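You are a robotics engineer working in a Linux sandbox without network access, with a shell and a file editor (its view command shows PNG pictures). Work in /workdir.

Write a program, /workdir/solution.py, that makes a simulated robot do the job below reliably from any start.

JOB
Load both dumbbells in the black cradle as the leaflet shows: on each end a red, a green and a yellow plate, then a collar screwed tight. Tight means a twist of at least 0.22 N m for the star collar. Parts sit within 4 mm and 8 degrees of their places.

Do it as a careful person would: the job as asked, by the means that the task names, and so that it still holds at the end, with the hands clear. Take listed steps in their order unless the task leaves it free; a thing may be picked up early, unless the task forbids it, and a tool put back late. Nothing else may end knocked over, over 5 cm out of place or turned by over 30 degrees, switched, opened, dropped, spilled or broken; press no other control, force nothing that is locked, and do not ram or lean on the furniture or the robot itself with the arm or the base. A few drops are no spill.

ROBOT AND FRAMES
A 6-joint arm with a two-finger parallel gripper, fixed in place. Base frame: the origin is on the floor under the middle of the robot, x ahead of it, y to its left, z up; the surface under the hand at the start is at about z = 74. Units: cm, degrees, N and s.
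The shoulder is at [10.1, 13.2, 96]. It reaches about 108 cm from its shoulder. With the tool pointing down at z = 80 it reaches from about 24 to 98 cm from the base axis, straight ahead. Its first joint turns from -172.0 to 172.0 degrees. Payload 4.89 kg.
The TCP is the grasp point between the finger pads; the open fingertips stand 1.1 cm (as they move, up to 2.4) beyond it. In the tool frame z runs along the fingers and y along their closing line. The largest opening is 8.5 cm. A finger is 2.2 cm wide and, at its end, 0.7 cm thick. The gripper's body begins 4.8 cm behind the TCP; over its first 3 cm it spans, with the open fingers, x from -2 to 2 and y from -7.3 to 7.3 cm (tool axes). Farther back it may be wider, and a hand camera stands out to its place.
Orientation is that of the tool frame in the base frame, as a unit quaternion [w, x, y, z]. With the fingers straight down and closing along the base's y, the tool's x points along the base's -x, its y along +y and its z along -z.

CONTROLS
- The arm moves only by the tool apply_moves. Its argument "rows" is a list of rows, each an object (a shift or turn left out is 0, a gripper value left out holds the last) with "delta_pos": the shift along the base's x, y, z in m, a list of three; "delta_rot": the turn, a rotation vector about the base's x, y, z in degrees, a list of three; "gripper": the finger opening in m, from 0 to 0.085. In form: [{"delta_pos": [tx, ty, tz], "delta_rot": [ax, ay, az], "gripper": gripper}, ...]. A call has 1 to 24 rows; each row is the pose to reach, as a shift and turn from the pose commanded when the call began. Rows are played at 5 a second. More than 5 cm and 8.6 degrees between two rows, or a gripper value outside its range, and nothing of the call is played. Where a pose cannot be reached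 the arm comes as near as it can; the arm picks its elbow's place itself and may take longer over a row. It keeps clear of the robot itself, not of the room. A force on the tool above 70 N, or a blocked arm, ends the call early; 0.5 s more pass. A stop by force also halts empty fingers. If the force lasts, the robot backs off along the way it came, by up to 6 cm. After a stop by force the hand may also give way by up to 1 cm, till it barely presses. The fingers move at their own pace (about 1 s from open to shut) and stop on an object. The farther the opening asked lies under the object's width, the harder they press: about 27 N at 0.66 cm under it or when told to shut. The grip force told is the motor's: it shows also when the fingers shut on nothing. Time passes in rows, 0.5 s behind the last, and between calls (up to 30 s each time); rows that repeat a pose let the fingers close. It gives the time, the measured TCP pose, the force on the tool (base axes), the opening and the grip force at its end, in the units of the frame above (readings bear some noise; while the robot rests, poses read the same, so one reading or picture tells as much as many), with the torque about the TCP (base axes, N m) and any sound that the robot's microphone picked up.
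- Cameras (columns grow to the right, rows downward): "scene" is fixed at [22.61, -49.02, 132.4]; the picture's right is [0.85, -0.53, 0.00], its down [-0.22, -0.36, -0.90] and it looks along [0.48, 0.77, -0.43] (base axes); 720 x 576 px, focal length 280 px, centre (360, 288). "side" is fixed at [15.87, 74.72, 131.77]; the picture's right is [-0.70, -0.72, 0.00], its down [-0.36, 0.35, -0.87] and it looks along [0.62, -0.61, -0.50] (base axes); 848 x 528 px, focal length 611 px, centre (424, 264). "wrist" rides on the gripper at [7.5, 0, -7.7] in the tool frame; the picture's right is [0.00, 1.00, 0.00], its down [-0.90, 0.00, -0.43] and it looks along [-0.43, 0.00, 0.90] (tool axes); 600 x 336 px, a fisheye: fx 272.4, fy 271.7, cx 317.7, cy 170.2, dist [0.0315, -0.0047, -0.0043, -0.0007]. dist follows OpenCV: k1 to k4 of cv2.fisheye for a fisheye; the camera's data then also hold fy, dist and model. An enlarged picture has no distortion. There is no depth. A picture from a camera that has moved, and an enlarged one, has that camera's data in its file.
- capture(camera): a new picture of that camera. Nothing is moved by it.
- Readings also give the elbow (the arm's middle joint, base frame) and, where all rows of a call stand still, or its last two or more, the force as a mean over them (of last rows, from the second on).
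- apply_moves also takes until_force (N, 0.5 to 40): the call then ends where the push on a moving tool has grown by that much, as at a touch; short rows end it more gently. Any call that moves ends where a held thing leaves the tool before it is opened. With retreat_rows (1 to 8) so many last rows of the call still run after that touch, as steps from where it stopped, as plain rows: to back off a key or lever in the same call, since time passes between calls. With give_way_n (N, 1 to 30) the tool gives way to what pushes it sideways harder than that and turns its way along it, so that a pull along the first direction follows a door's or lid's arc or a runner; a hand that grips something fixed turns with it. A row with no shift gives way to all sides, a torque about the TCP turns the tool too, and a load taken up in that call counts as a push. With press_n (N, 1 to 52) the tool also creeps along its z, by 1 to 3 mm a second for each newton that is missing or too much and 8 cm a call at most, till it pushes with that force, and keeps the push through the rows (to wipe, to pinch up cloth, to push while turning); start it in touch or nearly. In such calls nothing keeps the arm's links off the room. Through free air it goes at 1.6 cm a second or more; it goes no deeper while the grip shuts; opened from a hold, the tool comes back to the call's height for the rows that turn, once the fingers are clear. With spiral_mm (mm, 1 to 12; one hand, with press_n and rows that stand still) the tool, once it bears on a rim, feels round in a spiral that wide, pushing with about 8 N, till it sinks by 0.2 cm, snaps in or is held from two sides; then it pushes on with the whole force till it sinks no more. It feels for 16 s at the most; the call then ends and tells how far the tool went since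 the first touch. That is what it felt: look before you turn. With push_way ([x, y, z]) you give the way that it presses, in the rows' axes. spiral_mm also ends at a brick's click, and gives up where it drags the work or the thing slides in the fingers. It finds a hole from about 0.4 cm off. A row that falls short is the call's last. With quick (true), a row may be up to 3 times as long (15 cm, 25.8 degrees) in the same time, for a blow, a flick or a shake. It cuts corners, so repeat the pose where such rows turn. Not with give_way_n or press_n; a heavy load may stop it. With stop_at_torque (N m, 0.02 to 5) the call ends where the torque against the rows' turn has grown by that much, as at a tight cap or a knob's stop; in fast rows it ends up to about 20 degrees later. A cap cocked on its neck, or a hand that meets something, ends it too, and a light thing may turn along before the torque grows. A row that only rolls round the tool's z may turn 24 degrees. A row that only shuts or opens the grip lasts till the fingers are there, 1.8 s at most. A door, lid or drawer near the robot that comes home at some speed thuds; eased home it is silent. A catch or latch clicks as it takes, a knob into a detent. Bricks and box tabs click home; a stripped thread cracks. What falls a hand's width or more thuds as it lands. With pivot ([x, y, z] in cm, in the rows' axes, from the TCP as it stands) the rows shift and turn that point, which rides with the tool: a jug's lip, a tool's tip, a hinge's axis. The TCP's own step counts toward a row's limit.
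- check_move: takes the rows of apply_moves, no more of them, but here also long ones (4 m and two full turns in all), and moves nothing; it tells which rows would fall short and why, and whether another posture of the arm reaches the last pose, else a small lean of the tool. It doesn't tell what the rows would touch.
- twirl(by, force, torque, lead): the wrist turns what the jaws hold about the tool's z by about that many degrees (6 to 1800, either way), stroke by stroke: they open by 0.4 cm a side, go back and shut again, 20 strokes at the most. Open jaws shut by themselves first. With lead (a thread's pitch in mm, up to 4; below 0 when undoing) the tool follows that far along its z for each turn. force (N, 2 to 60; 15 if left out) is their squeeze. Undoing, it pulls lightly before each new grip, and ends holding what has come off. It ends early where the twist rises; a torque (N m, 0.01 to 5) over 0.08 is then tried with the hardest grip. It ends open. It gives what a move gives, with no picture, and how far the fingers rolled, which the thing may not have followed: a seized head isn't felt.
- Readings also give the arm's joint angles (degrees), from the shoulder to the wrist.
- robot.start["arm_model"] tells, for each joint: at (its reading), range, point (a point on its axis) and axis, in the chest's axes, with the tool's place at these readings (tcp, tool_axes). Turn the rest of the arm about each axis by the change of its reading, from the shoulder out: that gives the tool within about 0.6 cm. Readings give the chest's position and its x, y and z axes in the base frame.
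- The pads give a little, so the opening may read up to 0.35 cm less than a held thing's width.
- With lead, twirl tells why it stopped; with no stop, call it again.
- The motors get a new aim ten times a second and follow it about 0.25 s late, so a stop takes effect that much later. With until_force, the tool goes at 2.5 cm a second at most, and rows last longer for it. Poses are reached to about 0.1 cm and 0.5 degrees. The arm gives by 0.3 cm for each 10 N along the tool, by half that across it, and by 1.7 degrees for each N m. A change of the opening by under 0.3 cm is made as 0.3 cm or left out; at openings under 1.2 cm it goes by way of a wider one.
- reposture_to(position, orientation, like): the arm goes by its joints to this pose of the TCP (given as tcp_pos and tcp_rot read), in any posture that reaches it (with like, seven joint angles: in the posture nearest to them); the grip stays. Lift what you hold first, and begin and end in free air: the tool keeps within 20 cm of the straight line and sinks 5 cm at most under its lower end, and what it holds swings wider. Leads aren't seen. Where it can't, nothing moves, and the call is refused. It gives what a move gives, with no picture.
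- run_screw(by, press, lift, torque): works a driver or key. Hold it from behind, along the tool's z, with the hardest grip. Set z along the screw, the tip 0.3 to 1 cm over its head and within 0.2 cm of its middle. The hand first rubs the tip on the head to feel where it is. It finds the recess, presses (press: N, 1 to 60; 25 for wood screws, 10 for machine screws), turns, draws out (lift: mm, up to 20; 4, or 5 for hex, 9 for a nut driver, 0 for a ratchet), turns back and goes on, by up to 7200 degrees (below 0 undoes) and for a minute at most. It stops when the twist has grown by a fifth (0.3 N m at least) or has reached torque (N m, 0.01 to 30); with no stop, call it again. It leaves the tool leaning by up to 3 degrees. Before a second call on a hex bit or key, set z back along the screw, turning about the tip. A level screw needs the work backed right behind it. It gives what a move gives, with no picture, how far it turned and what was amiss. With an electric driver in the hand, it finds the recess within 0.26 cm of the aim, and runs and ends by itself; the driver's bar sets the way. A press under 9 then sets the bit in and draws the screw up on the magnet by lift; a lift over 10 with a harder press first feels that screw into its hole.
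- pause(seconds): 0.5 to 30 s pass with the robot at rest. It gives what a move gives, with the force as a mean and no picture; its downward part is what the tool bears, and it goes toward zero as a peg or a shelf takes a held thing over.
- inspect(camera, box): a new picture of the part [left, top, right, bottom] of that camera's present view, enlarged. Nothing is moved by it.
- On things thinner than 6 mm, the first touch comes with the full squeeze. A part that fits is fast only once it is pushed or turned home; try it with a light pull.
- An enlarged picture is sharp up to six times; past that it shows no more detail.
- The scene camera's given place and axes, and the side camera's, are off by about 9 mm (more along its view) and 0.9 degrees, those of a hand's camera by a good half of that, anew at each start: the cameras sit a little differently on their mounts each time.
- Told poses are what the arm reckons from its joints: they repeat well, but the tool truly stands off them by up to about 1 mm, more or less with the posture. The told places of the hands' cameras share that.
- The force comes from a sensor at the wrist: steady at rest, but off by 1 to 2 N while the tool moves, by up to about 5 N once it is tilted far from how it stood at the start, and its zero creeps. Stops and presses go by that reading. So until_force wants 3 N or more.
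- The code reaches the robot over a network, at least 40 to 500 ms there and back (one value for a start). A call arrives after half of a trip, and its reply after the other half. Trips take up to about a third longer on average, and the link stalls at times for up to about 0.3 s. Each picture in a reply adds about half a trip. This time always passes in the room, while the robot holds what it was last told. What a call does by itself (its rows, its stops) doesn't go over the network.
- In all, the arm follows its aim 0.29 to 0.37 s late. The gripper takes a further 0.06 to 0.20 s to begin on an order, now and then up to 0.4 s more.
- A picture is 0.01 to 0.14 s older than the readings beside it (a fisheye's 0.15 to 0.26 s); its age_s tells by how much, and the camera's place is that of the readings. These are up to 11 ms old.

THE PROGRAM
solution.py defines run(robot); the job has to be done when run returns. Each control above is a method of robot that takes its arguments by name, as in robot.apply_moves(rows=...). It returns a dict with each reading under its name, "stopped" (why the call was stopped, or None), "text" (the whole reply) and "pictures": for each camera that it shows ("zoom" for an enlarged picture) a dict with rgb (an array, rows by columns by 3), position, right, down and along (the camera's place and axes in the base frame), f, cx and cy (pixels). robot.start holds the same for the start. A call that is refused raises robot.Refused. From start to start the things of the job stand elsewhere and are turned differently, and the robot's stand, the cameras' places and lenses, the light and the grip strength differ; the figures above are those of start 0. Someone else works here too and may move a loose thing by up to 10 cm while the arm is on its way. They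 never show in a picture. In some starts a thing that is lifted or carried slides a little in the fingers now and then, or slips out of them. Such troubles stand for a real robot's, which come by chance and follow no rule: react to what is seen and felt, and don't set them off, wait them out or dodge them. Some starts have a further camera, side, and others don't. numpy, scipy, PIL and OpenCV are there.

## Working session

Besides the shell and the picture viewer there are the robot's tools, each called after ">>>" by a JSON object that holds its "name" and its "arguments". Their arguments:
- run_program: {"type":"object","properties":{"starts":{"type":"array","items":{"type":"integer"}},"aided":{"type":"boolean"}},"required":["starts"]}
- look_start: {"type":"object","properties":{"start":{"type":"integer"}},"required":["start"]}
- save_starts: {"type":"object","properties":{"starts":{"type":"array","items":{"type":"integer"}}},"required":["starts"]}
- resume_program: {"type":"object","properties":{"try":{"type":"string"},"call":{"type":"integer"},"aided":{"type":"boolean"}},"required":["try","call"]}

Start 0 reads:
clock: 0.0
tcp_pos: [60.72, -2.84, 110.13]
tcp_rot: [0.0, 0.0, 1.0, 0.0]
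wrist_force: [0.0, 0.0, 0.0]
ft_torque: [0.0, 0.0, 0.0]
gripper_width: 8.53
grip_force: 0.0
joint angles: [-17.1, 5.6, 0.0, 90.2, 95.8, 90.0, -17.1]
elbow: [10.22, -0.49, 138.31]
chest position: [0.0, -0.01, 96.01]
chest axes: [[1.0, 0.0, 0.0], [0.0, 1.0, 0.0], [0.0, 0.0, 1.0]]
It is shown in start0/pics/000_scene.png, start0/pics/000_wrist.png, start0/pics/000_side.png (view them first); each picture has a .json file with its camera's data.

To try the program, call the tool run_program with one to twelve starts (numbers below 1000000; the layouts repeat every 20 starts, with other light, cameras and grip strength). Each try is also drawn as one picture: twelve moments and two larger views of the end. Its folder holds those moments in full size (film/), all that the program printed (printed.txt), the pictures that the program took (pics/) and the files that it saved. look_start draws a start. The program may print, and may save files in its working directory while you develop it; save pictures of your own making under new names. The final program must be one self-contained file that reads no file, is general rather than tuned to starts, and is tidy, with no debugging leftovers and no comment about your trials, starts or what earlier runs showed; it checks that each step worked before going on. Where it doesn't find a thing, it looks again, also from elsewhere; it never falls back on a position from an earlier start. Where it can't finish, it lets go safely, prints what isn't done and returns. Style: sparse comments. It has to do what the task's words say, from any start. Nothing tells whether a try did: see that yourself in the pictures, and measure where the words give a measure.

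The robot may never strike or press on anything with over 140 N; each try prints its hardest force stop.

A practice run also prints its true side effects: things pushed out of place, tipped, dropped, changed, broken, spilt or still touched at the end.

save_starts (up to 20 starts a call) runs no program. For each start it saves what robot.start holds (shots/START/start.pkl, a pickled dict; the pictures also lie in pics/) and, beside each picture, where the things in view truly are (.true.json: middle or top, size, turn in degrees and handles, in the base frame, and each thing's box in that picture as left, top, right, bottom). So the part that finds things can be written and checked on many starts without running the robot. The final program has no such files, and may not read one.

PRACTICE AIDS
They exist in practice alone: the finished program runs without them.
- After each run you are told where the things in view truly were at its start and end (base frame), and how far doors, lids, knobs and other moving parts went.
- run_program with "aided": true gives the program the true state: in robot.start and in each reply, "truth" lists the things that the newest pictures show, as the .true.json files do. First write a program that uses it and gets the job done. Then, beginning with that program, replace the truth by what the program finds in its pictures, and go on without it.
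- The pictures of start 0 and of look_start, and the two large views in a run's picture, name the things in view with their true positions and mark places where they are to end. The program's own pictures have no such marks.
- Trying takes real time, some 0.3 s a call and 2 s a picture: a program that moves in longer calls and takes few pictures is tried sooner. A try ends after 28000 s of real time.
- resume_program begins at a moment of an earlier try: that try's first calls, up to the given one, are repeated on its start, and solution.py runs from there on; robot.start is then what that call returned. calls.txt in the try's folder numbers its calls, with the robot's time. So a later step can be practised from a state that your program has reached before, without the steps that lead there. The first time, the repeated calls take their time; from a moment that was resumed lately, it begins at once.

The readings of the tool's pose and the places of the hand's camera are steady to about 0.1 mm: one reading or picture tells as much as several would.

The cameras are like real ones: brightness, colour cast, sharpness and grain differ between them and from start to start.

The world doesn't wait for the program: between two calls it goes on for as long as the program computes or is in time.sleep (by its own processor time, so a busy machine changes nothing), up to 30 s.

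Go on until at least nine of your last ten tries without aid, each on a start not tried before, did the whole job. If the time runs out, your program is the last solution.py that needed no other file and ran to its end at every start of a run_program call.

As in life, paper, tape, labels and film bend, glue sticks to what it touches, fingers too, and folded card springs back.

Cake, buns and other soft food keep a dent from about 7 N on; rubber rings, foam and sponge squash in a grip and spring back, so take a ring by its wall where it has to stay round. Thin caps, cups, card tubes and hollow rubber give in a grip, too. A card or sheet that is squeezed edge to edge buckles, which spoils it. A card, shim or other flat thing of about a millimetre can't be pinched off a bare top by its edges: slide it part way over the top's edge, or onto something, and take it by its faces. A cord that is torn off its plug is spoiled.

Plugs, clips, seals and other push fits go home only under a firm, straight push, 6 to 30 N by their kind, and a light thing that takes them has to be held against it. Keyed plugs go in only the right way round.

```bash
cd /workdir; ls -laR . | head -50; cat start0/pics/*.json; nproc; free -g; python3 -V; pip list 2>/dev/null
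```

```text
.:
total 16
drwxr-xr-x  4 agent agent 4096 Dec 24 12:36 .
drwxr-xr-x 22 root  root  4096 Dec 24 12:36 ..
drwxr-xr-x  2 agent agent 4096 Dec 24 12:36 pics
drwxr-xr-x  3 agent agent 4096 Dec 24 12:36 start0

./pics:
total 8
drwxr-xr-x 2 agent agent 4096 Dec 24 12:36 .
drwxr-xr-x 4 agent agent 4096 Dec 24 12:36 ..

./start0:
total 12
drwxr-xr-x 3 agent agent 4096 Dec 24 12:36 .
drwxr-xr-x 4 agent agent 4096 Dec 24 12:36 ..
drwxr-xr-x 2 agent agent 4096 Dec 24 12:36 pics

./start0/pics:
total 1560
drwxr-xr-x 2 agent agent   4096 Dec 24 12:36 .
drwxr-xr-x 3 agent agent   4096 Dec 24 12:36 ..
-rw-r--r-- 1 agent agent    196 Jan  1  1970 000_scene.json
-rw-r--r-- 1 agent agent 600521 Jan  1  1970 000_scene.png
-rw-r--r-- 1 agent agent    196 Jan  1  1970 000_side.json
-rw-r--r-- 1 agent agent 650481 Jan  1  1970 000_side.png
-rw-r--r-- 1 agent agent    273 Jan  1  1970 000_wrist.json
-rw-r--r-- 1 agent agent 321520 Jan  1  1970 000_wrist.png
{"position": [22.61, -49.02, 132.4], "right": [0.8507, -0.5256, 0.0], "down": [-0.2238, -0.3622, -0.9049], "along": [0.4756, 0.7698, -0.4257], "f": 280.0, "cx": 360.0, "cy": 288.0, "age_s": 0.019}{"position": [15.87, 74.72, 131.77], "right": [-0.699, -0.7151, 0.0], "down": [-0.3573, 0.3493, -0.8662], "along": [0.6194, -0.6055, -0.4996], "f": 611.3, "cx": 424.0, "cy": 264.0, "age_s": 0.035}{"position": [53.21, -2.75, 117.91], "right": [0.0015, 1.0, -0.0003], "down": [0.9021, -0.0013, 0.4315], "along": [0.4315, -0.0009, -0.9021], "f": 272.4, "cx": 317.7, "cy": 170.2, "fy": 271.7, "dist": [0.0315, -0.0047, -0.0043, -0.0007], "model": "fisheye", "age_s": 0.227}2
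               total        used        free      shared  buff/cache   available
Mem:               3           0           3           0           0           3
Swap:              0           0           0
Python 3.13.15
```

View /workdir/start0/pics/000_scene.png

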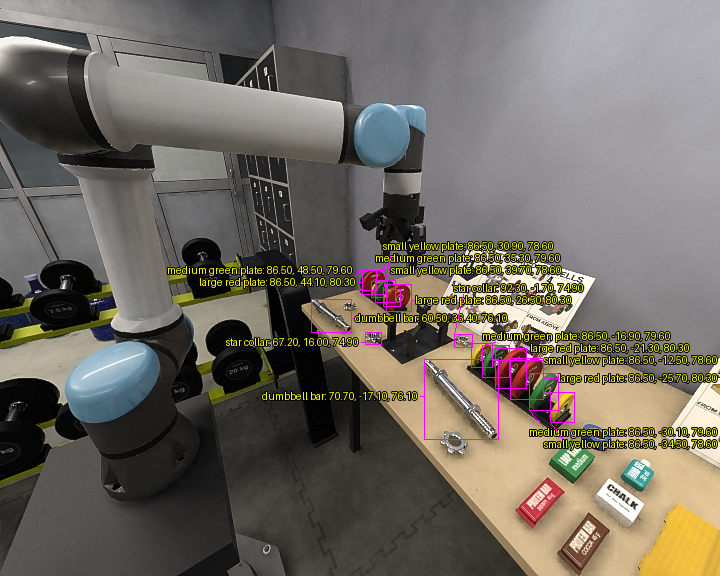

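View /workdir/start0/pics/000_wrist.png

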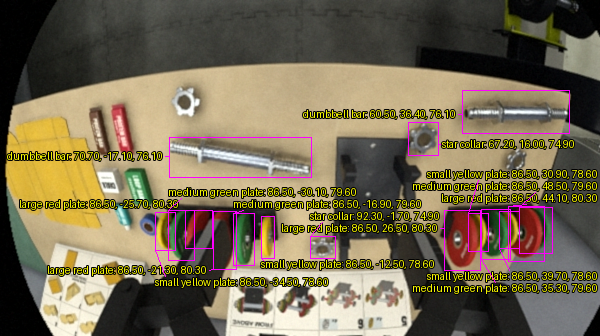

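View /workdir/start0/pics/000_side.png

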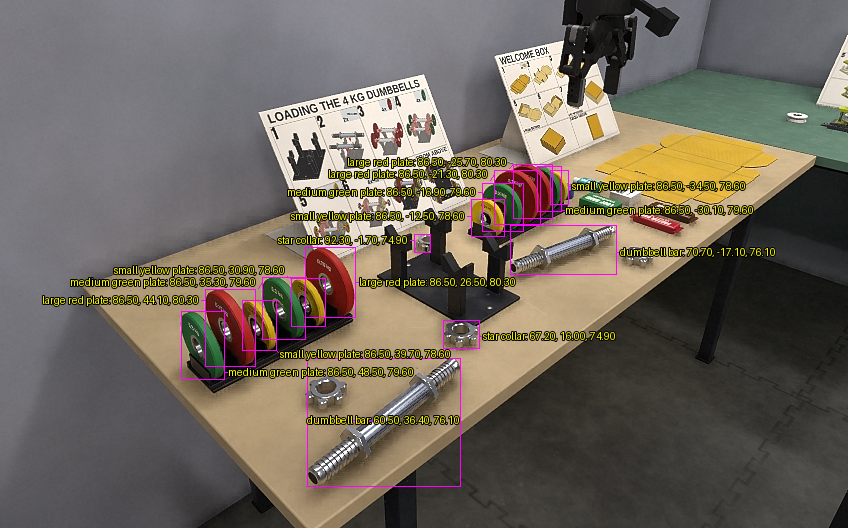

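>>> {"name": "save_starts", "arguments": {"starts": [0,1,2,3,4,5,6,7,8,9,10,11,12,13,14,15,16,17,18,19]}}

```text
shots/0: start.pkl, pics/000_scene.true.json, pics/000_wrist.true.json, pics/000_side.true.json
shots/1: start.pkl, pics/000_scene.true.json, pics/000_wrist.true.json, pics/000_side.true.json
shots/2: start.pkl, pics/000_scene.true.json, pics/000_wrist.true.json, pics/000_side.true.json
shots/3: start.pkl, pics/000_scene.true.json, pics/000_wrist.true.json, pics/000_side.true.json
shots/4: start.pkl, pics/000_scene.true.json, pics/000_wrist.true.json, pics/000_side.true.json
shots/5: start.pkl, pics/000_scene.true.json, pics/000_wrist.true.json, pics/000_side.true.json
shots/6: start.pkl, pics/000_scene.true.json, pics/000_wrist.true.json, pics/000_side.true.json
shots/7: start.pkl, pics/000_scene.true.json, pics/000_wrist.true.json, pics/000_side.true.json
shots/8: start.pkl, pics/000_scene.true.json, pics/000_wrist.true.json, pics/000_side.true.json
shots/9: start.pkl, pics/000_scene.true.json, pics/000_wrist.true.json, pics/000_side.true.json
shots/10: start.pkl, pics/000_scene.true.json, pics/000_wrist.true.json, pics/000_side.true.json
shots/11: start.pkl, pics/000_scene.true.json, pics/000_wrist.true.json, pics/000_side.true.json
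shots/12: start.pkl, pics/000_scene.true.json, pics/000_wrist.true.json, pics/000_side.true.json
shots/13: start.pkl, pics/000_scene.true.json, pics/000_wrist.true.json, pics/000_side.true.json
shots/14: start.pkl, pics/000_scene.true.json, pics/000_wrist.true.json, pics/000_side.true.json
shots/15: start.pkl, pics/000_scene.true.json, pics/000_wrist.true.json, pics/000_side.true.json
shots/16: start.pkl, pics/000_scene.true.json, pics/000_wrist.true.json, pics/000_side.true.json
shots/17: start.pkl, pics/000_scene.true.json, pics/000_wrist.true.json, pics/000_side.true.json
shots/18: start.pkl, pics/000_scene.true.json, pics/000_wrist.true.json, pics/000_side.true.json
shots/19: start.pkl, pics/000_scene.true.json, pics/000_wrist.true.json, pics/000_side.true.json
```

```bash
cd /workdir; ls shots/0 shots/0/pics; cat shots/0/pics/000_side.true.json; echo; python3 -c "
import pickle
d=pickle.load(open('shots/0/start.pkl','rb'))
for k,v in d.items():
    if k=='pictures':
        for c,p in v.items(): print(c,{kk:(vv.shape if hasattr(vv,'shape') and vv.ndim>1 else vv) for kk,vv in p.items()})
    else: print(k,':',v)
"; python3 -c "
import numpy,scipy,cv2,PIL;print(numpy.__version__,scipy.__version__,cv2.__version__,PIL.__version__)"; python3 -c "import matplotlib"; python3 -c "import torch"; python3 -c "import sklearn"; python3 -c "import mujoco"; which gcc g++
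```

```text
shots/0:
pics
start.pkl

shots/0/pics:
000_scene.json
000_scene.png
000_scene.true.json
000_side.json
000_side.png
000_side.true.json
000_wrist.json
000_wrist.png
000_wrist.true.json
{"time_s": 0.0, "things": [{"name": "dumbbell bar", "centre": [60.5, 36.4, 76.1], "size": [4.2, 4.8, 26.2], "yaw": -173.0, "tilt": 90, "foot_top_z": [74.0, 78.2], "box": [307, 358, 460, 486]}, {"name": "large red plate", "centre": [86.5, 44.1, 80.3], "size": [11.5, 11.5, 1.4], "yaw": 0.0, "tilt": 90, "foot_top_z": [74.6, 86.1], "box": [205, 289, 255, 366]}, {"name": "medium green plate", "centre": [86.5, 48.5, 79.6], "size": [9.9, 9.9, 1.3], "yaw": 0.0, "tilt": 90, "foot_top_z": [74.6, 84.5], "box": [181, 311, 224, 379]}, {"name": "small yellow plate", "centre": [86.5, 39.7, 78.6], "size": [7.9, 7.9, 1.1], "yaw": 0.0, "tilt": 90, "foot_top_z": [74.6, 82.5], "box": [242, 300, 276, 350]}, {"name": "large red plate", "centre": [86.5, 26.5, 80.3], "size": [11.5, 11.5, 1.4], "yaw": 0.0, "tilt": 90, "foot_top_z": [74.6, 86.1], "box": [305, 247, 355, 317]}, {"name": "medium green plate", "centre": [86.5, 35.3, 79.6], "size": [9.9, 9.9, 1.3], "yaw": 0.0, "tilt": 90, "foot_top_z": [74.6, 84.5], "box": [262, 277, 305, 339]}, {"name": "small yellow plate", "centre": [86.5, 30.9, 78.6], "size": [7.9, 7.9, 1.1], "yaw": 0.0, "tilt": 90, "foot_top_z": [74.6, 82.5], "box": [291, 278, 325, 326]}, {"name": "dumbbell bar", "centre": [70.7, -17.1, 76.1], "size": [4.2, 4.8, 26.2], "yaw": 81.0, "tilt": 90, "foot_top_z": [74.0, 78.2], "box": [510, 225, 616, 274]}, {"name": "large red plate", "centre": [86.5, -21.3, 80.3], "size": [11.5, 11.5, 1.4], "yaw": 0.0, "tilt": 90, "foot_top_z": [74.6, 86.1], "box": [494, 170, 540, 224]}, {"name": "medium green plate", "centre": [86.5, -16.9, 79.6], "size": [9.9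, 9.9, 1.3], "yaw": 0.0, "tilt": 90, "foot_top_z": [74.6, 84.5], "box": [482, 183, 523, 231]}, {"name": "small yellow plate", "centre": [86.5, -12.5, 78.6], "size": [7.9, 7.9, 1.1], "yaw": 0.0, "tilt": 90, "foot_top_z": [74.6, 82.5], "box": [471, 199, 504, 236]}, {"name": "large red plate", "centre": [86.5, -25.7, 80.3], "size": [11.5, 11.5, 1.4], "yaw": 0.0, "tilt": 90, "foot_top_z": [74.6, 86.1], "box": [513, 164, 552, 218]}, {"name": "medium green plate", "centre": [86.5, -30.1, 79.6], "size": [9.9, 9.9, 1.3], "yaw": 0.0, "tilt": 90, "foot_top_z": [74.6, 84.5], "box": [537, 166, 561, 211]}, {"name": "small yellow plate", "centre": [86.5, -34.5, 78.6], "size": [7.9, 7.9, 1.1], "yaw": 0.0, "tilt": 90, "foot_top_z": [74.6, 82.5], "box": [550, 170, 568, 204]}, {"name": "star collar", "centre": [92.3, -1.7, 74.9], "size": [5.8, 5.1, 1.8], "yaw": 178.0, "tilt": 0, "foot_top_z": [74.0, 75.8], "box": [414, 234, 430, 252]}, {"name": "star collar", "centre": [67.2, 16.0, 74.9], "size": [5.8, 5.1, 1.8], "yaw": 65.0, "tilt": 0, "foot_top_z": [74.0, 75.8], "box": [443, 320, 479, 348]}]}
stopped : None
text : clock: 0.0
tcp_pos: [60.72, -2.84, 110.13]
tcp_rot: [0.0, 0.0, 1.0, 0.0]
wrist_force: [0.0, 0.0, 0.0]
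ft_torque: [0.0, 0.0, 0.0]
gripper_width: 8.53
grip_force: 0.0
joint angles: [-17.1, 5.6, 0.0, 90.2, 95.8, 90.0, -17.1]
elbow: [10.22, -0.49, 138.31]
chest position: [0.0, -0.01, 96.01]
chest axes: [[1.0, 0.0, 0.0], [0.0, 1.0, 0.0], [0.0, 0.0, 1.0]]
clock : 0.0
tcp_pos : [60.72, -2.84, 110.13]
tcp_rot : [0.0, 0.0, 1.0, 0.0]
wrist_force : [0.0, 0.0, 0.0]
ft_torque : [0.0, 0.0, 0.0]
gripper_width : 8.53
grip_force : 0.0
joint angles : [-17.1, 5.6, 0.0, 90.2, 95.8, 90.0, -17.1]
elbow : [10.22, -0.49, 138.31]
chest position : [0.0, -0.01, 96.01]
chest axes : [[1.0, 0.0, 0.0], [0.0, 1.0, 0.0], [0.0, 0.0, 1.0]]
scene {'position': array([ 22.61, -49.02, 132.4 ]), 'right': array([ 0.8507, -0.5256,  0.    ]), 'down': array([-0.2238, -0.3622, -0.9049]), 'along': array([ 0.4756,  0.7698, -0.4257]), 'f': 280.0, 'cx': 360.0, 'cy': 288.0, 'age_s': 0.019, 'rgb': (576, 720, 3)}
wrist {'position': array([ 53.21,  -2.75, 117.91]), 'right': array([ 1.5e-03,  1.0e+00, -3.0e-04]), 'down': array([ 0.9021, -0.0013,  0.4315]), 'along': array([ 4.315e-01, -9.000e-04, -9.021e-01]), 'f': 272.4, 'cx': 317.7, 'cy': 170.2, 'fy': 271.7, 'dist': array([ 0.0315, -0.0047, -0.0043, -0.0007]), 'model': 'fisheye', 'age_s': 0.227, 'rgb': (336, 600, 3)}
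side {'position': array([ 15.87,  74.72, 131.77]), 'right': array([-0.699 , -0.7151,  0.    ]), 'down': array([-0.3573,  0.3493, -0.8662]), 'along': array([ 0.6194, -0.6055, -0.4996]), 'f': 611.3, 'cx': 424.0, 'cy': 264.0, 'age_s': 0.035, 'rgb': (528, 848, 3)}
arm_model : {'at': [-17.13, 5.58, 0.0, 90.22, 95.81, 90.0, -17.1], 'range': [[-170.0, 170.0], [-95.0, 112.0], [0.0, 0.0], [2.0, 164.0], [-66.0, 273.0], [-170.0, 170.0], [-175.0, 175.0]], 'point': [[6.0, 0.0, 0.0], [10.06, 13.19, 0.0], [10.06, 13.19, 0.0], [10.15, -0.55, 42.3], [47.42, -12.03, 38.33], [51.16, 0.1, 38.33], [60.72, -2.84, 28.34]], 'axis': [[0.0, 0.0, 1.0], [0.2945, 0.9556, 0.0], [0.0, 0.0, 0.0], [0.2945, 0.9556, 0.0], [-0.2945, -0.9556, 0.0], [-0.9556, 0.2945, -0.0001], [0.0001, 0.0, -1.0]], 'slides': [False, False, False, False, False, False, False], 'tcp': [60.72, -2.84, 14.13], 'tool_axes': [[-1.0, 0.0004, -0.0001], [0.0004, 1.0, 0.0], [0.0001, 0.0, -1.0]]}
2.3.5 1.16.1 4.12.0 12.3.0Traceback (most recent call last):
  File "<string>", line 1, in <module>
    import matplotlib
ModuleNotFoundError: No module named 'matplotlib'
Traceback (most recent call last):
  File "<string>", line 1, in <module>
    import torch
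ModuleNotFoundError: No module named 'torch'
Traceback (most recent call last):
  File "<string>", line 1, in <module>
    import sklearn
ModuleNotFoundError: No module named 'sklearn'
which: no gcc in (/usr/local/sbin:/usr/local/bin:/usr/sbin:/usr/bin:/sbin:/bin)
which: no g++ in (/usr/local/sbin:/usr/local/bin:/usr/sbin:/usr/bin:/sbin:/bin)
```

```bash
cd /workdir; cat > summ.py <<'E'
import json,pickle,glob
for s in range(20):
    d=pickle.load(open(f'shots/{s}/start.pkl','rb'))
    th={}
    for f in glob.glob(f'shots/{s}/pics/*.true.json'):
        for t in json.load(open(f))['things']:
            th[(t['name'],tuple(t['centre']))]=t
    print('==',s,d['tcp_pos'],d['tcp_rot'],d['chest position'],d['joint angles'],{c:(p['rgb'].shape[:2],p['f']) for c,p in d['pictures'].items()})
    for k in sorted(th):
        t=th[k]; print('   ',t['name'],t['centre'],t['size'],t['yaw'],t['tilt'],t['foot_top_z'],{kk:v for kk,v in t.items() if kk not in('name','centre','size','yaw','tilt','foot_top_z','box')} or '')
E
python3 summ.py | head -150
```

```text
== 0 [60.72, -2.84, 110.13] [0.0, 0.0, 1.0, 0.0] [0.0, -0.01, 96.01] [-17.1, 5.6, 0.0, 90.2, 95.8, 90.0, -17.1] {'scene': ((576, 720), 280.0), 'wrist': ((336, 600), 272.4), 'side': ((528, 848), 611.3)}
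    dumbbell bar [60.5, 36.4, 76.1] [4.2, 4.8, 26.2] -173.0 90 [74.0, 78.2] 
    dumbbell bar [70.7, -17.1, 76.1] [4.2, 4.8, 26.2] 81.0 90 [74.0, 78.2] 
    large red plate [86.5, -25.7, 80.3] [11.5, 11.5, 1.4] 0.0 90 [74.6, 86.1] 
    large red plate [86.5, -21.3, 80.3] [11.5, 11.5, 1.4] 0.0 90 [74.6, 86.1] 
    large red plate [86.5, 26.5, 80.3] [11.5, 11.5, 1.4] 0.0 90 [74.6, 86.1] 
    large red plate [86.5, 44.1, 80.3] [11.5, 11.5, 1.4] 0.0 90 [74.6, 86.1] 
    medium green plate [86.5, -30.1, 79.6] [9.9, 9.9, 1.3] 0.0 90 [74.6, 84.5] 
    medium green plate [86.5, -16.9, 79.6] [9.9, 9.9, 1.3] 0.0 90 [74.6, 84.5] 
    medium green plate [86.5, 35.3, 79.6] [9.9, 9.9, 1.3] 0.0 90 [74.6, 84.5] 
    medium green plate [86.5, 48.5, 79.6] [9.9, 9.9, 1.3] 0.0 90 [74.6, 84.5] 
    small yellow plate [86.5, -34.5, 78.6] [7.9, 7.9, 1.1] 0.0 90 [74.6, 82.5] 
    small yellow plate [86.5, -12.5, 78.6] [7.9, 7.9, 1.1] 0.0 90 [74.6, 82.5] 
    small yellow plate [86.5, 30.9, 78.6] [7.9, 7.9, 1.1] 0.0 90 [74.6, 82.5] 
    small yellow plate [86.5, 39.7, 78.6] [7.9, 7.9, 1.1] 0.0 90 [74.6, 82.5] 
    star collar [67.2, 16.0, 74.9] [5.8, 5.1, 1.8] 65.0 0 [74.0, 75.8] 
    star collar [92.3, -1.7, 74.9] [5.8, 5.1, 1.8] 178.0 0 [74.0, 75.8] 
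== 1 [32.24, -33.83, 107.85] [-0.001, -0.001, 1.0, -0.001] [-0.0, -0.0, 95.99] [-70.3, -11.0, 0.0, 109.3, 98.4, 90.2, -70.5] {'scene': ((576, 720), 348.8), 'wrist': ((336, 600), 272.4), 'side': ((528, 848), 725.3)}
    dumbbell bar [57.3, 17.6, 76.1] [4.2, 4.8, 26.2] -177.0 90 [74.0, 78.2] 
    dumbbell bar [68.3, -31.6, 76.1] [4.2, 4.8, 26.2] 100.0 90 [74.0, 78.2] 
    large red plate [81.5, -40.7, 80.3] [11.5, 11.5, 1.4] 0.0 90 [74.6, 86.1] 
    large red plate [81.5, -36.3, 80.3] [11.5, 11.5, 1.4] 0.0 90 [74.6, 86.1] 
    large red plate [81.5, 11.5, 80.3] [11.5, 11.5, 1.4] 0.0 90 [74.6, 86.1] 
    large red plate [81.5, 29.1, 80.3] [11.5, 11.5, 1.4] 0.0 90 [74.6, 86.1] 
    medium green plate [81.5, -45.1, 79.6] [9.9, 9.9, 1.3] 0.0 90 [74.6, 84.5] 
    medium green plate [81.5, -31.9, 79.6] [9.9, 9.9, 1.3] 0.0 90 [74.6, 84.5] 
    medium green plate [81.5, 20.3, 79.6] [9.9, 9.9, 1.3] 0.0 90 [74.6, 84.5] 
    medium green plate [81.5, 33.5, 79.6] [9.9, 9.9, 1.3] 0.0 90 [74.6, 84.5] 
    small yellow plate [81.5, -49.5, 78.6] [7.9, 7.9, 1.1] 0.0 90 [74.6, 82.5] 
    small yellow plate [81.5, -27.5, 78.6] [7.9, 7.9, 1.1] 0.0 90 [74.6, 82.5] 
    small yellow plate [81.5, 15.9, 78.6] [7.9, 7.9, 1.1] 0.0 90 [74.6, 82.5] 
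    small yellow plate [81.5, 24.7, 78.6] [7.9, 7.9, 1.1] 0.0 90 [74.6, 82.5] 
    star collar [56.3, -7.7, 74.9] [5.8, 5.1, 1.8] 145.0 0 [74.0, 75.8] 
    star collar [76.9, 5.0, 74.9] [5.8, 5.1, 1.8] -80.0 0 [74.0, 75.8] 
== 2 [42.97, -28.38, 104.28] [0.001, 0.0, 1.0, -0.001] [0.01, -0.0, 95.99] [-54.2, -4.5, 0.0, 109.1, 104.7, 90.0, -54.2] {'scene': ((576, 720), 301.0), 'wrist': ((336, 600), 272.4), 'side': ((528, 848), 642.3)}
    dumbbell bar [51.6, 11.1, 76.1] [4.2, 4.8, 26.2] 170.0 90 [74.0, 78.2] 
    dumbbell bar [54.5, -40.5, 76.1] [4.2, 4.8, 26.2] 98.0 90 [74.0, 78.2] 
    large red plate [76.5, -40.7, 80.3] [11.5, 11.5, 1.4] 0.0 90 [74.6, 86.1] 
    large red plate [76.5, -36.3, 80.3] [11.5, 11.5, 1.4] 0.0 90 [74.6, 86.1] 
    large red plate [76.5, 11.5, 80.3] [11.5, 11.5, 1.4] 0.0 90 [74.6, 86.1] 
    large red plate [76.5, 29.1, 80.3] [11.5, 11.5, 1.4] 0.0 90 [74.6, 86.1] 
    medium green plate [76.5, -45.1, 79.6] [9.9, 9.9, 1.3] 0.0 90 [74.6, 84.5] 
    medium green plate [76.5, -31.9, 79.6] [9.9, 9.9, 1.3] 0.0 90 [74.6, 84.5] 
    medium green plate [76.5, 20.3, 79.6] [9.9, 9.9, 1.3] 0.0 90 [74.6, 84.5] 
    medium green plate [76.5, 33.5, 79.6] [9.9, 9.9, 1.3] 0.0 90 [74.6, 84.5] 
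    small yellow plate [76.5, -49.5, 78.6] [7.9, 7.9, 1.1] 0.0 90 [74.6, 82.5] 
    small yellow plate [76.5, -27.5, 78.6] [7.9, 7.9, 1.1] 0.0 90 [74.6, 82.5] 
    small yellow plate [76.5, 15.9, 78.6] [7.9, 7.9, 1.1] 0.0 90 [74.6, 82.5] 
    small yellow plate [76.5, 24.7, 78.6] [7.9, 7.9, 1.1] 0.0 90 [74.6, 82.5] 
    star collar [66.1, 5.9, 74.9] [5.8, 5.1, 1.8] 104.0 0 [74.0, 75.8] 
    star collar [80.8, -18.8, 74.9] [5.8, 5.1, 1.8] 83.0 0 [74.0, 75.8] 
== 3 [55.84, 4.16, 109.84] [-0.001, 0.001, 1.0, 0.0] [0.0, 0.01, 96.0] [-10.8, -1.0, 0.0, 97.5, 96.4, 90.0, -10.7] {'scene': ((576, 720), 316.4), 'wrist': ((336, 600), 272.4), 'side': ((528, 848), 725.3)}
    dumbbell bar [55.4, -34.8, 76.1] [4.2, 4.8, 26.2] 113.0 90 [74.0, 78.2] 
    dumbbell bar [57.7, 27.5, 76.1] [4.2, 4.8, 26.2] -177.0 90 [74.0, 78.2] 
    large red plate [76.5, -35.7, 80.3] [11.5, 11.5, 1.4] 0.0 90 [74.6, 86.1] 
    large red plate [76.5, -31.3, 80.3] [11.5, 11.5, 1.4] 0.0 90 [74.6, 86.1] 
    large red plate [76.5, 16.5, 80.3] [11.5, 11.5, 1.4] 0.0 90 [74.6, 86.1] 
    large red plate [76.5, 34.1, 80.3] [11.5, 11.5, 1.4] 0.0 90 [74.6, 86.1] 
    medium green plate [76.5, -40.1, 79.6] [9.9, 9.9, 1.3] 0.0 90 [74.6, 84.5] 
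    medium green plate [76.5, -26.9, 79.6] [9.9, 9.9, 1.3] 0.0 90 [74.6, 84.5] 
    medium green plate [76.5, 25.3, 79.6] [9.9, 9.9, 1.3] 0.0 90 [74.6, 84.5] 
    medium green plate [76.5, 38.5, 79.6] [9.9, 9.9, 1.3] 0.0 90 [74.6, 84.5] 
    small yellow plate [76.5, -44.5, 78.6] [7.9, 7.9, 1.1] 0.0 90 [74.6, 82.5] 
    small yellow plate [76.5, -22.5, 78.6] [7.9, 7.9, 1.1] 0.0 90 [74.6, 82.5] 
    small yellow plate [76.5, 20.9, 78.6] [7.9, 7.9, 1.1] 0.0 90 [74.6, 82.5] 
    small yellow plate [76.5, 29.7, 78.6] [7.9, 7.9, 1.1] 0.0 90 [74.6, 82.5] 
    star collar [65.7, 31.3, 74.9] [5.8, 5.1, 1.8] 15.0 0 [74.0, 75.8] 
    star collar [76.0, -14.8, 74.9] [5.8, 5.1, 1.8] -154.0 0 [74.0, 75.8] 
== 4 [49.97, 9.84, 108.46] [0.0, 0.0, 1.0, 0.0] [0.01, 0.01, 96.0] [-4.6, -7.8, 0.0, 105.8, 98.0, 90.0, -4.6] {'scene': ((576, 720), 367.0), 'wrist': ((336, 600), 272.4), 'side': ((528, 848), 671.8)}
    dumbbell bar [63.3, 30.7, 76.1] [4.2, 4.8, 26.2] 173.0 90 [74.0, 78.2] 
    dumbbell bar [64.7, -20.4, 76.1] [4.2, 4.8, 26.2] 87.0 90 [74.0, 78.2] 
    large red plate [86.5, -25.7, 80.3] [11.5, 11.5, 1.4] 0.0 90 [74.6, 86.1] 
    large red plate [86.5, -21.3, 80.3] [11.5, 11.5, 1.4] 0.0 90 [74.6, 86.1] 
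    large red plate [86.5, 26.5, 80.3] [11.5, 11.5, 1.4] 0.0 90 [74.6, 86.1] 
    large red plate [86.5, 44.1, 80.3] [11.5, 11.5, 1.4] 0.0 90 [74.6, 86.1] 
    medium green plate [86.5, -30.1, 79.6] [9.9, 9.9, 1.3] 0.0 90 [74.6, 84.5] 
    medium green plate [86.5, -16.9, 79.6] [9.9, 9.9, 1.3] 0.0 90 [74.6, 84.5] 
    medium green plate [86.5, 35.3, 79.6] [9.9, 9.9, 1.3] 0.0 90 [74.6, 84.5] 
    medium green plate [86.5, 48.5, 79.6] [9.9, 9.9, 1.3] 0.0 90 [74.6, 84.5] 
    small yellow plate [86.5, -34.5, 78.6] [7.9, 7.9, 1.1] 0.0 90 [74.6, 82.5] 
    small yellow plate [86.5, -12.5, 78.6] [7.9, 7.9, 1.1] 0.0 90 [74.6, 82.5] 
    small yellow plate [86.5, 30.9, 78.6] [7.9, 7.9, 1.1] 0.0 90 [74.6, 82.5] 
    small yellow plate [86.5, 39.7, 78.6] [7.9, 7.9, 1.1] 0.0 90 [74.6, 82.5] 
    star collar [62.1, 1.2, 74.9] [5.8, 5.1, 1.8] 178.0 0 [74.0, 75.8] 
    star collar [74.4, 24.9, 74.9] [5.8, 5.1, 1.8] 175.0 0 [74.0, 75.8] 
== 5 [47.5, -25.38, 102.68] [-0.001, 0.0, 1.0, 0.001] [-0.0, 0.01, 96.01] [-47.5, -0.9, 0.0, 108.1, 107.1, 90.0, -47.4] {'scene': ((576, 720), 358.6), 'wrist': ((336, 600), 272.4), 'side': ((528, 848), 713.5)}
    dumbbell bar [54.9, -25.4, 76.1] [4.2, 4.8, 26.2] 92.0 90 [74.0, 78.2] 
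    dumbbell bar [62.5, 31.8, 76.1] [4.2, 4.8, 26.2] -176.0 90 [74.0, 78.2] 
    large red plate [81.5, -30.7, 80.3] [11.5, 11.5, 1.4] 0.0 90 [74.6, 86.1] 
    large red plate [81.5, -26.3, 80.3] [11.5, 11.5, 1.4] 0.0 90 [74.6, 86.1] 
    large red plate [81.5, 21.5, 80.3] [11.5, 11.5, 1.4] 0.0 90 [74.6, 86.1] 
    large red plate [81.5, 39.1, 80.3] [11.5, 11.5, 1.4] 0.0 90 [74.6, 86.1] 
    medium green plate [81.5, -35.1, 79.6] [9.9, 9.9, 1.3] 0.0 90 [74.6, 84.5] 
    medium green plate [81.5, -21.9, 79.6] [9.9, 9.9, 1.3] 0.0 90 [74.6, 84.5] 
    medium green plate [81.5, 30.3, 79.6] [9.9, 9.9, 1.3] 0.0 90 [74.6, 84.5] 
    medium green plate [81.5, 43.5, 79.6] [9.9, 9.9, 1.3] 0.0 90 [74.6, 84.5] 
    small yellow plate [81.5, -39.5, 78.6] [7.9, 7.9, 1.1] 0.0 90 [74.6, 82.5] 
    small yellow plate [81.5, -17.5, 78.6] [7.9, 7.9, 1.1] 0.0 90 [74.6, 82.5] 
    small yellow plate [81.5, 25.9, 78.6] [7.9, 7.9, 1.1] 0.0 90 [74.6, 82.5] 
    small yellow plate [81.5, 34.7, 78.6] [7.9, 7.9, 1.1] 0.0 90 [74.6, 82.5] 
    star collar [62.7, -11.4, 74.9] [5.8, 5.1, 1.8] 175.0 0 [74.0, 75.8] 
    star collar [71.0, 20.9, 74.9] [5.8, 5.1, 1.8] -86.0 0 [74.0, 75.8] 
== 6 [53.54, 30.61, 107.98] [0.001, -0.001, 1.0, 0.0] [0.0, -0.01, 96.0] [19.1, 8.3, 0.0, 90.4, 98.7, 90.0, 19.0] {'scene': ((576, 720), 305.0), 'wrist': ((336, 600), 272.4), 'side': ((528, 848), 725.3)}
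    dumbbell bar [70.0, 31.8, 76.1] [4.2, 4.8, 26.2] 176.0 90 [74.0, 78.2] 
    dumbbell bar [70.4, -23.9, 76.1] [4.2, 4.8, 26.2] 92.0 90 [74.0, 78.2] 
    large red plate [91.5, -30.7, 80.3] [11.5, 11.5, 1.4] 0.0 90 [74.6, 86.1] 
    large red plate [91.5, -26.3, 80.3] [11.5, 11.5, 1.4] 0.0 90 [74.6, 86.1] 
    large red plate [91.5, 21.5, 80.3] [11.5, 11.5, 1.4] 0.0 90 [74.6, 86.1] 
    large red plate [91.5, 39.1, 80.3] [11.5, 11.5, 1.4] 0.0 90 [74.6, 86.1] 
    medium green plate [91.5, -35.1, 79.6] [9.9, 9.9, 1.3] 0.0 90 [74.6, 84.5] 
    medium green plate [91.5, -21.9, 79.6] [9.9, 9.9, 1.3] 0.0 90 [74.6, 84.5] 
    medium green plate [91.5, 30.3, 79.6] [9.9, 9.9, 1.3] 0.0 90 [74.6, 84.5] 
    medium green plate [91.5, 43.5, 79.6] [9.9, 9.9, 1.3] 0.0 90 [74.6, 84.5] 
    small yellow plate [91.5, -39.5, 78.6] [7.9, 7.9, 1.1] 0.0 90 [74.6, 82.5] 
    small yellow plate [91.5, -17.5, 78.6] [7.9, 7.9, 1.1] 0.0 90 [74.6, 82.5] 
    small yellow plate [91.5, 25.9, 78.6] [7.9, 7.9, 1.1] 0.0 90 [74.6, 82.5] 
    small yellow plate [91.5, 34.7, 78.6] [7.9, 7.9, 1.1] 0.0 90 [74.6, 82.5] 
    star collar [95.7, 13.4, 74.9] [5.8, 5.1, 1.8] 56.0 0 [74.0, 75.8] 
    star collar [97.4, -9.9, 74.9] [5.8, 5.1, 1.8] 130.0 0 [74.0, 75.8] 
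== 7 [56.39, -0.11, 107.14] [0.001, -0.001, 1.0, 0.0] [0.0, 0.0, 96.0] [-15.5, 0.0, 0.0, 100.6, 100.7, 90.0, -15.6] {'scene': ((576, 720), 358.0), 'wrist': ((336, 600), 272.4), 'side': ((528, 848), 617.3)}
    dumbbell bar [65.2, -35.7, 76.1] [4.2, 4.8, 26.2] 88.0 90 [74.0, 78.2] 
    dumbbell bar [65.6, 14.2, 76.1] [4.2, 4.8, 26.2] 159.0 90 [74.0, 78.2] 
    large red plate [86.5, -40.7, 80.3] [11.5, 11.5, 1.4] 0.0 90 [74.6, 86.1] 
    large red plate [86.5, -36.3, 80.3] [11.5, 11.5, 1.4] 0.0 90 [74.6, 86.1] 
    large red plate [86.5, 11.5, 80.3] [11.5, 11.5, 1.4] 0.0 90 [74.6, 86.1] 
    large red plate [86.5, 29.1, 80.3] [11.5, 11.5, 1.4] 0.0 90 [74.6, 86.1] 
    medium green plate [86.5, -45.1, 79.6] [9.9, 9.9, 1.3] 0.0 90 [74.6, 84.5] 
    medium green plate [86.5, -31.9, 79.6] [9.9, 9.9, 1.3] 0.0 90 [74.6, 84.5] 
    medium green plate [86.5, 20.3, 79.6] [9.9, 9.9, 1.3] 0.0 90 [74.6, 84.5] 
    medium green plate [86.5, 33.5, 79.6] [9.9, 9.9, 1.3] 0.0 90 [74.6, 84.5] 
    small yellow plate [86.5, -49.5, 78.6] [7.9, 7.9, 1.1] 0.0 90 [74.6, 82.5] 
    small yellow plate [86.5, -27.5, 78.6] [7.9, 7.9, 1.1] 0.0 90 [74.6, 82.5] 
    small yellow plate [86.5, 15.9, 78.6] [7.9, 7.9, 1.1] 0.0 90 [74.6, 82.5] 
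    small yellow plate [86.5, 24.7, 78.6] [7.9, 7.9, 1.1] 0.0 90 [74.6, 82.5] 
    star collar [59.4, -12.2, 74.9] [5.8, 5.1, 1.8] -30.0 0 [74.0, 75.8] 
    star collar [84.3, 4.9, 74.9] [5.8, 5.1, 1.8] 163.0 0 [74.0, 75.8] 
== 8 [52.2, 20.46, 108.34] [0.0, 0.0, 1.0, 0.0] [-0.01, 0.0, 96.01] [8.5, -0.1, 0.0, 98.8, 98.7, 90.0, 8.5] {'scene': ((576, 720), 335.3), 'wrist': ((336, 600), 272.4), 'side': ((528, 848), 687.3)}
    dumbbell bar [63.6, -30.7, 76.1] [4.2, 4.8, 26.2] 101.0 90 [74.0, 78.2] 
    dumbbell bar [71.5, 22.5, 76.1] [4.2, 4.8, 26.2] -165.0 90 [74.0, 78.2] 
    large red plate [86.5, -40.7, 80.3] [11.5, 11.5, 1.4] 0.0 90 [74.6, 86.1] 
    large red plate [86.5, -36.3, 80.3] [11.5, 11.5, 1.4] 0.0 90 [74.6, 86.1] 
    large red plate [86.5, 11.5, 80.3] [11.5, 11.5, 1.4] 0.0 90 [74.6, 86.1] 
    large red plate [86.5, 29.1, 80.3] [11.5, 11.5, 1.4] 0.0 90 [74.6, 86.1] 
    medium green plate [86.5, -45.1, 79.6] [9.9, 9.9, 1.3] 0.0 90 [74.6, 84.5] 
    medium green plate [86.5, -31.9, 79.6] [9.9, 9.9, 1.3] 0.0 90 [74.6, 84.5] 
    medium green plate [86.5, 20.3, 79.6] [9.9, 9.9, 1.3] 0.0 90 [74.6, 84.5] 
    medium green plate [86.5, 33.5, 79.6] [9.9, 9.9, 1.3] 0.0 90 [74.6, 84.5] 
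    small yellow plate [86.5, -49.5, 78.6] [7.9, 7.9, 1.1] 0.0 90 [74.6, 82.5] 
    small yellow plate [86.5, -27.5, 78.6] [7.9, 7.9, 1.1] 0.0 90 [74.6, 82.5] 
    small yellow plate [86.5, 15.9, 78.6] [7.9, 7.9, 1.1] 0.0 90 [74.6, 82.5] Traceback (most recent call last):
  File "/workdir/summ.py", line 10, in <module>
    t=th[k]; print('   ',t['name'],t['centre'],t['size'],t['yaw'],t['tilt'],t['foot_top_z'],{kk:v for kk,v in t.items() if kk not in('name','centre','size','yaw','tilt','foot_top_z','box')} or '')
             ~~~~~^^^^^^^^^^^^^^^^^^^^^^^^^^^^^^^^^^^^^^^^^^^^^^^^^^^^^^^^^^^^^^^^^^^^^^^^^^^^^^^^^^^^^^^^^^^^^^^^^^^^^^^^^^^^^^^^^^^^^^^^^^^^^^^^^^^^^^^^^^^^^^^^^^^^^^^^^^^^^^^^^^^^^^^^^^^^^^^^^^
BrokenPipeError: [Errno 32] Broken pipe
```

```bash
cd /workdir; python3 -c "
from PIL import Image
for k in range(2):
    W=Image.new('RGB',(1800,336*4))
    for i in range(10):
        s=k*10+i
        W.paste(Image.open(f'shots/{s}/pics/000_wrist.png'),((i%3)*600,(i//3)*336))
    W.save(f'pics/w{k}.png')
"
```

```text
(no output)
```

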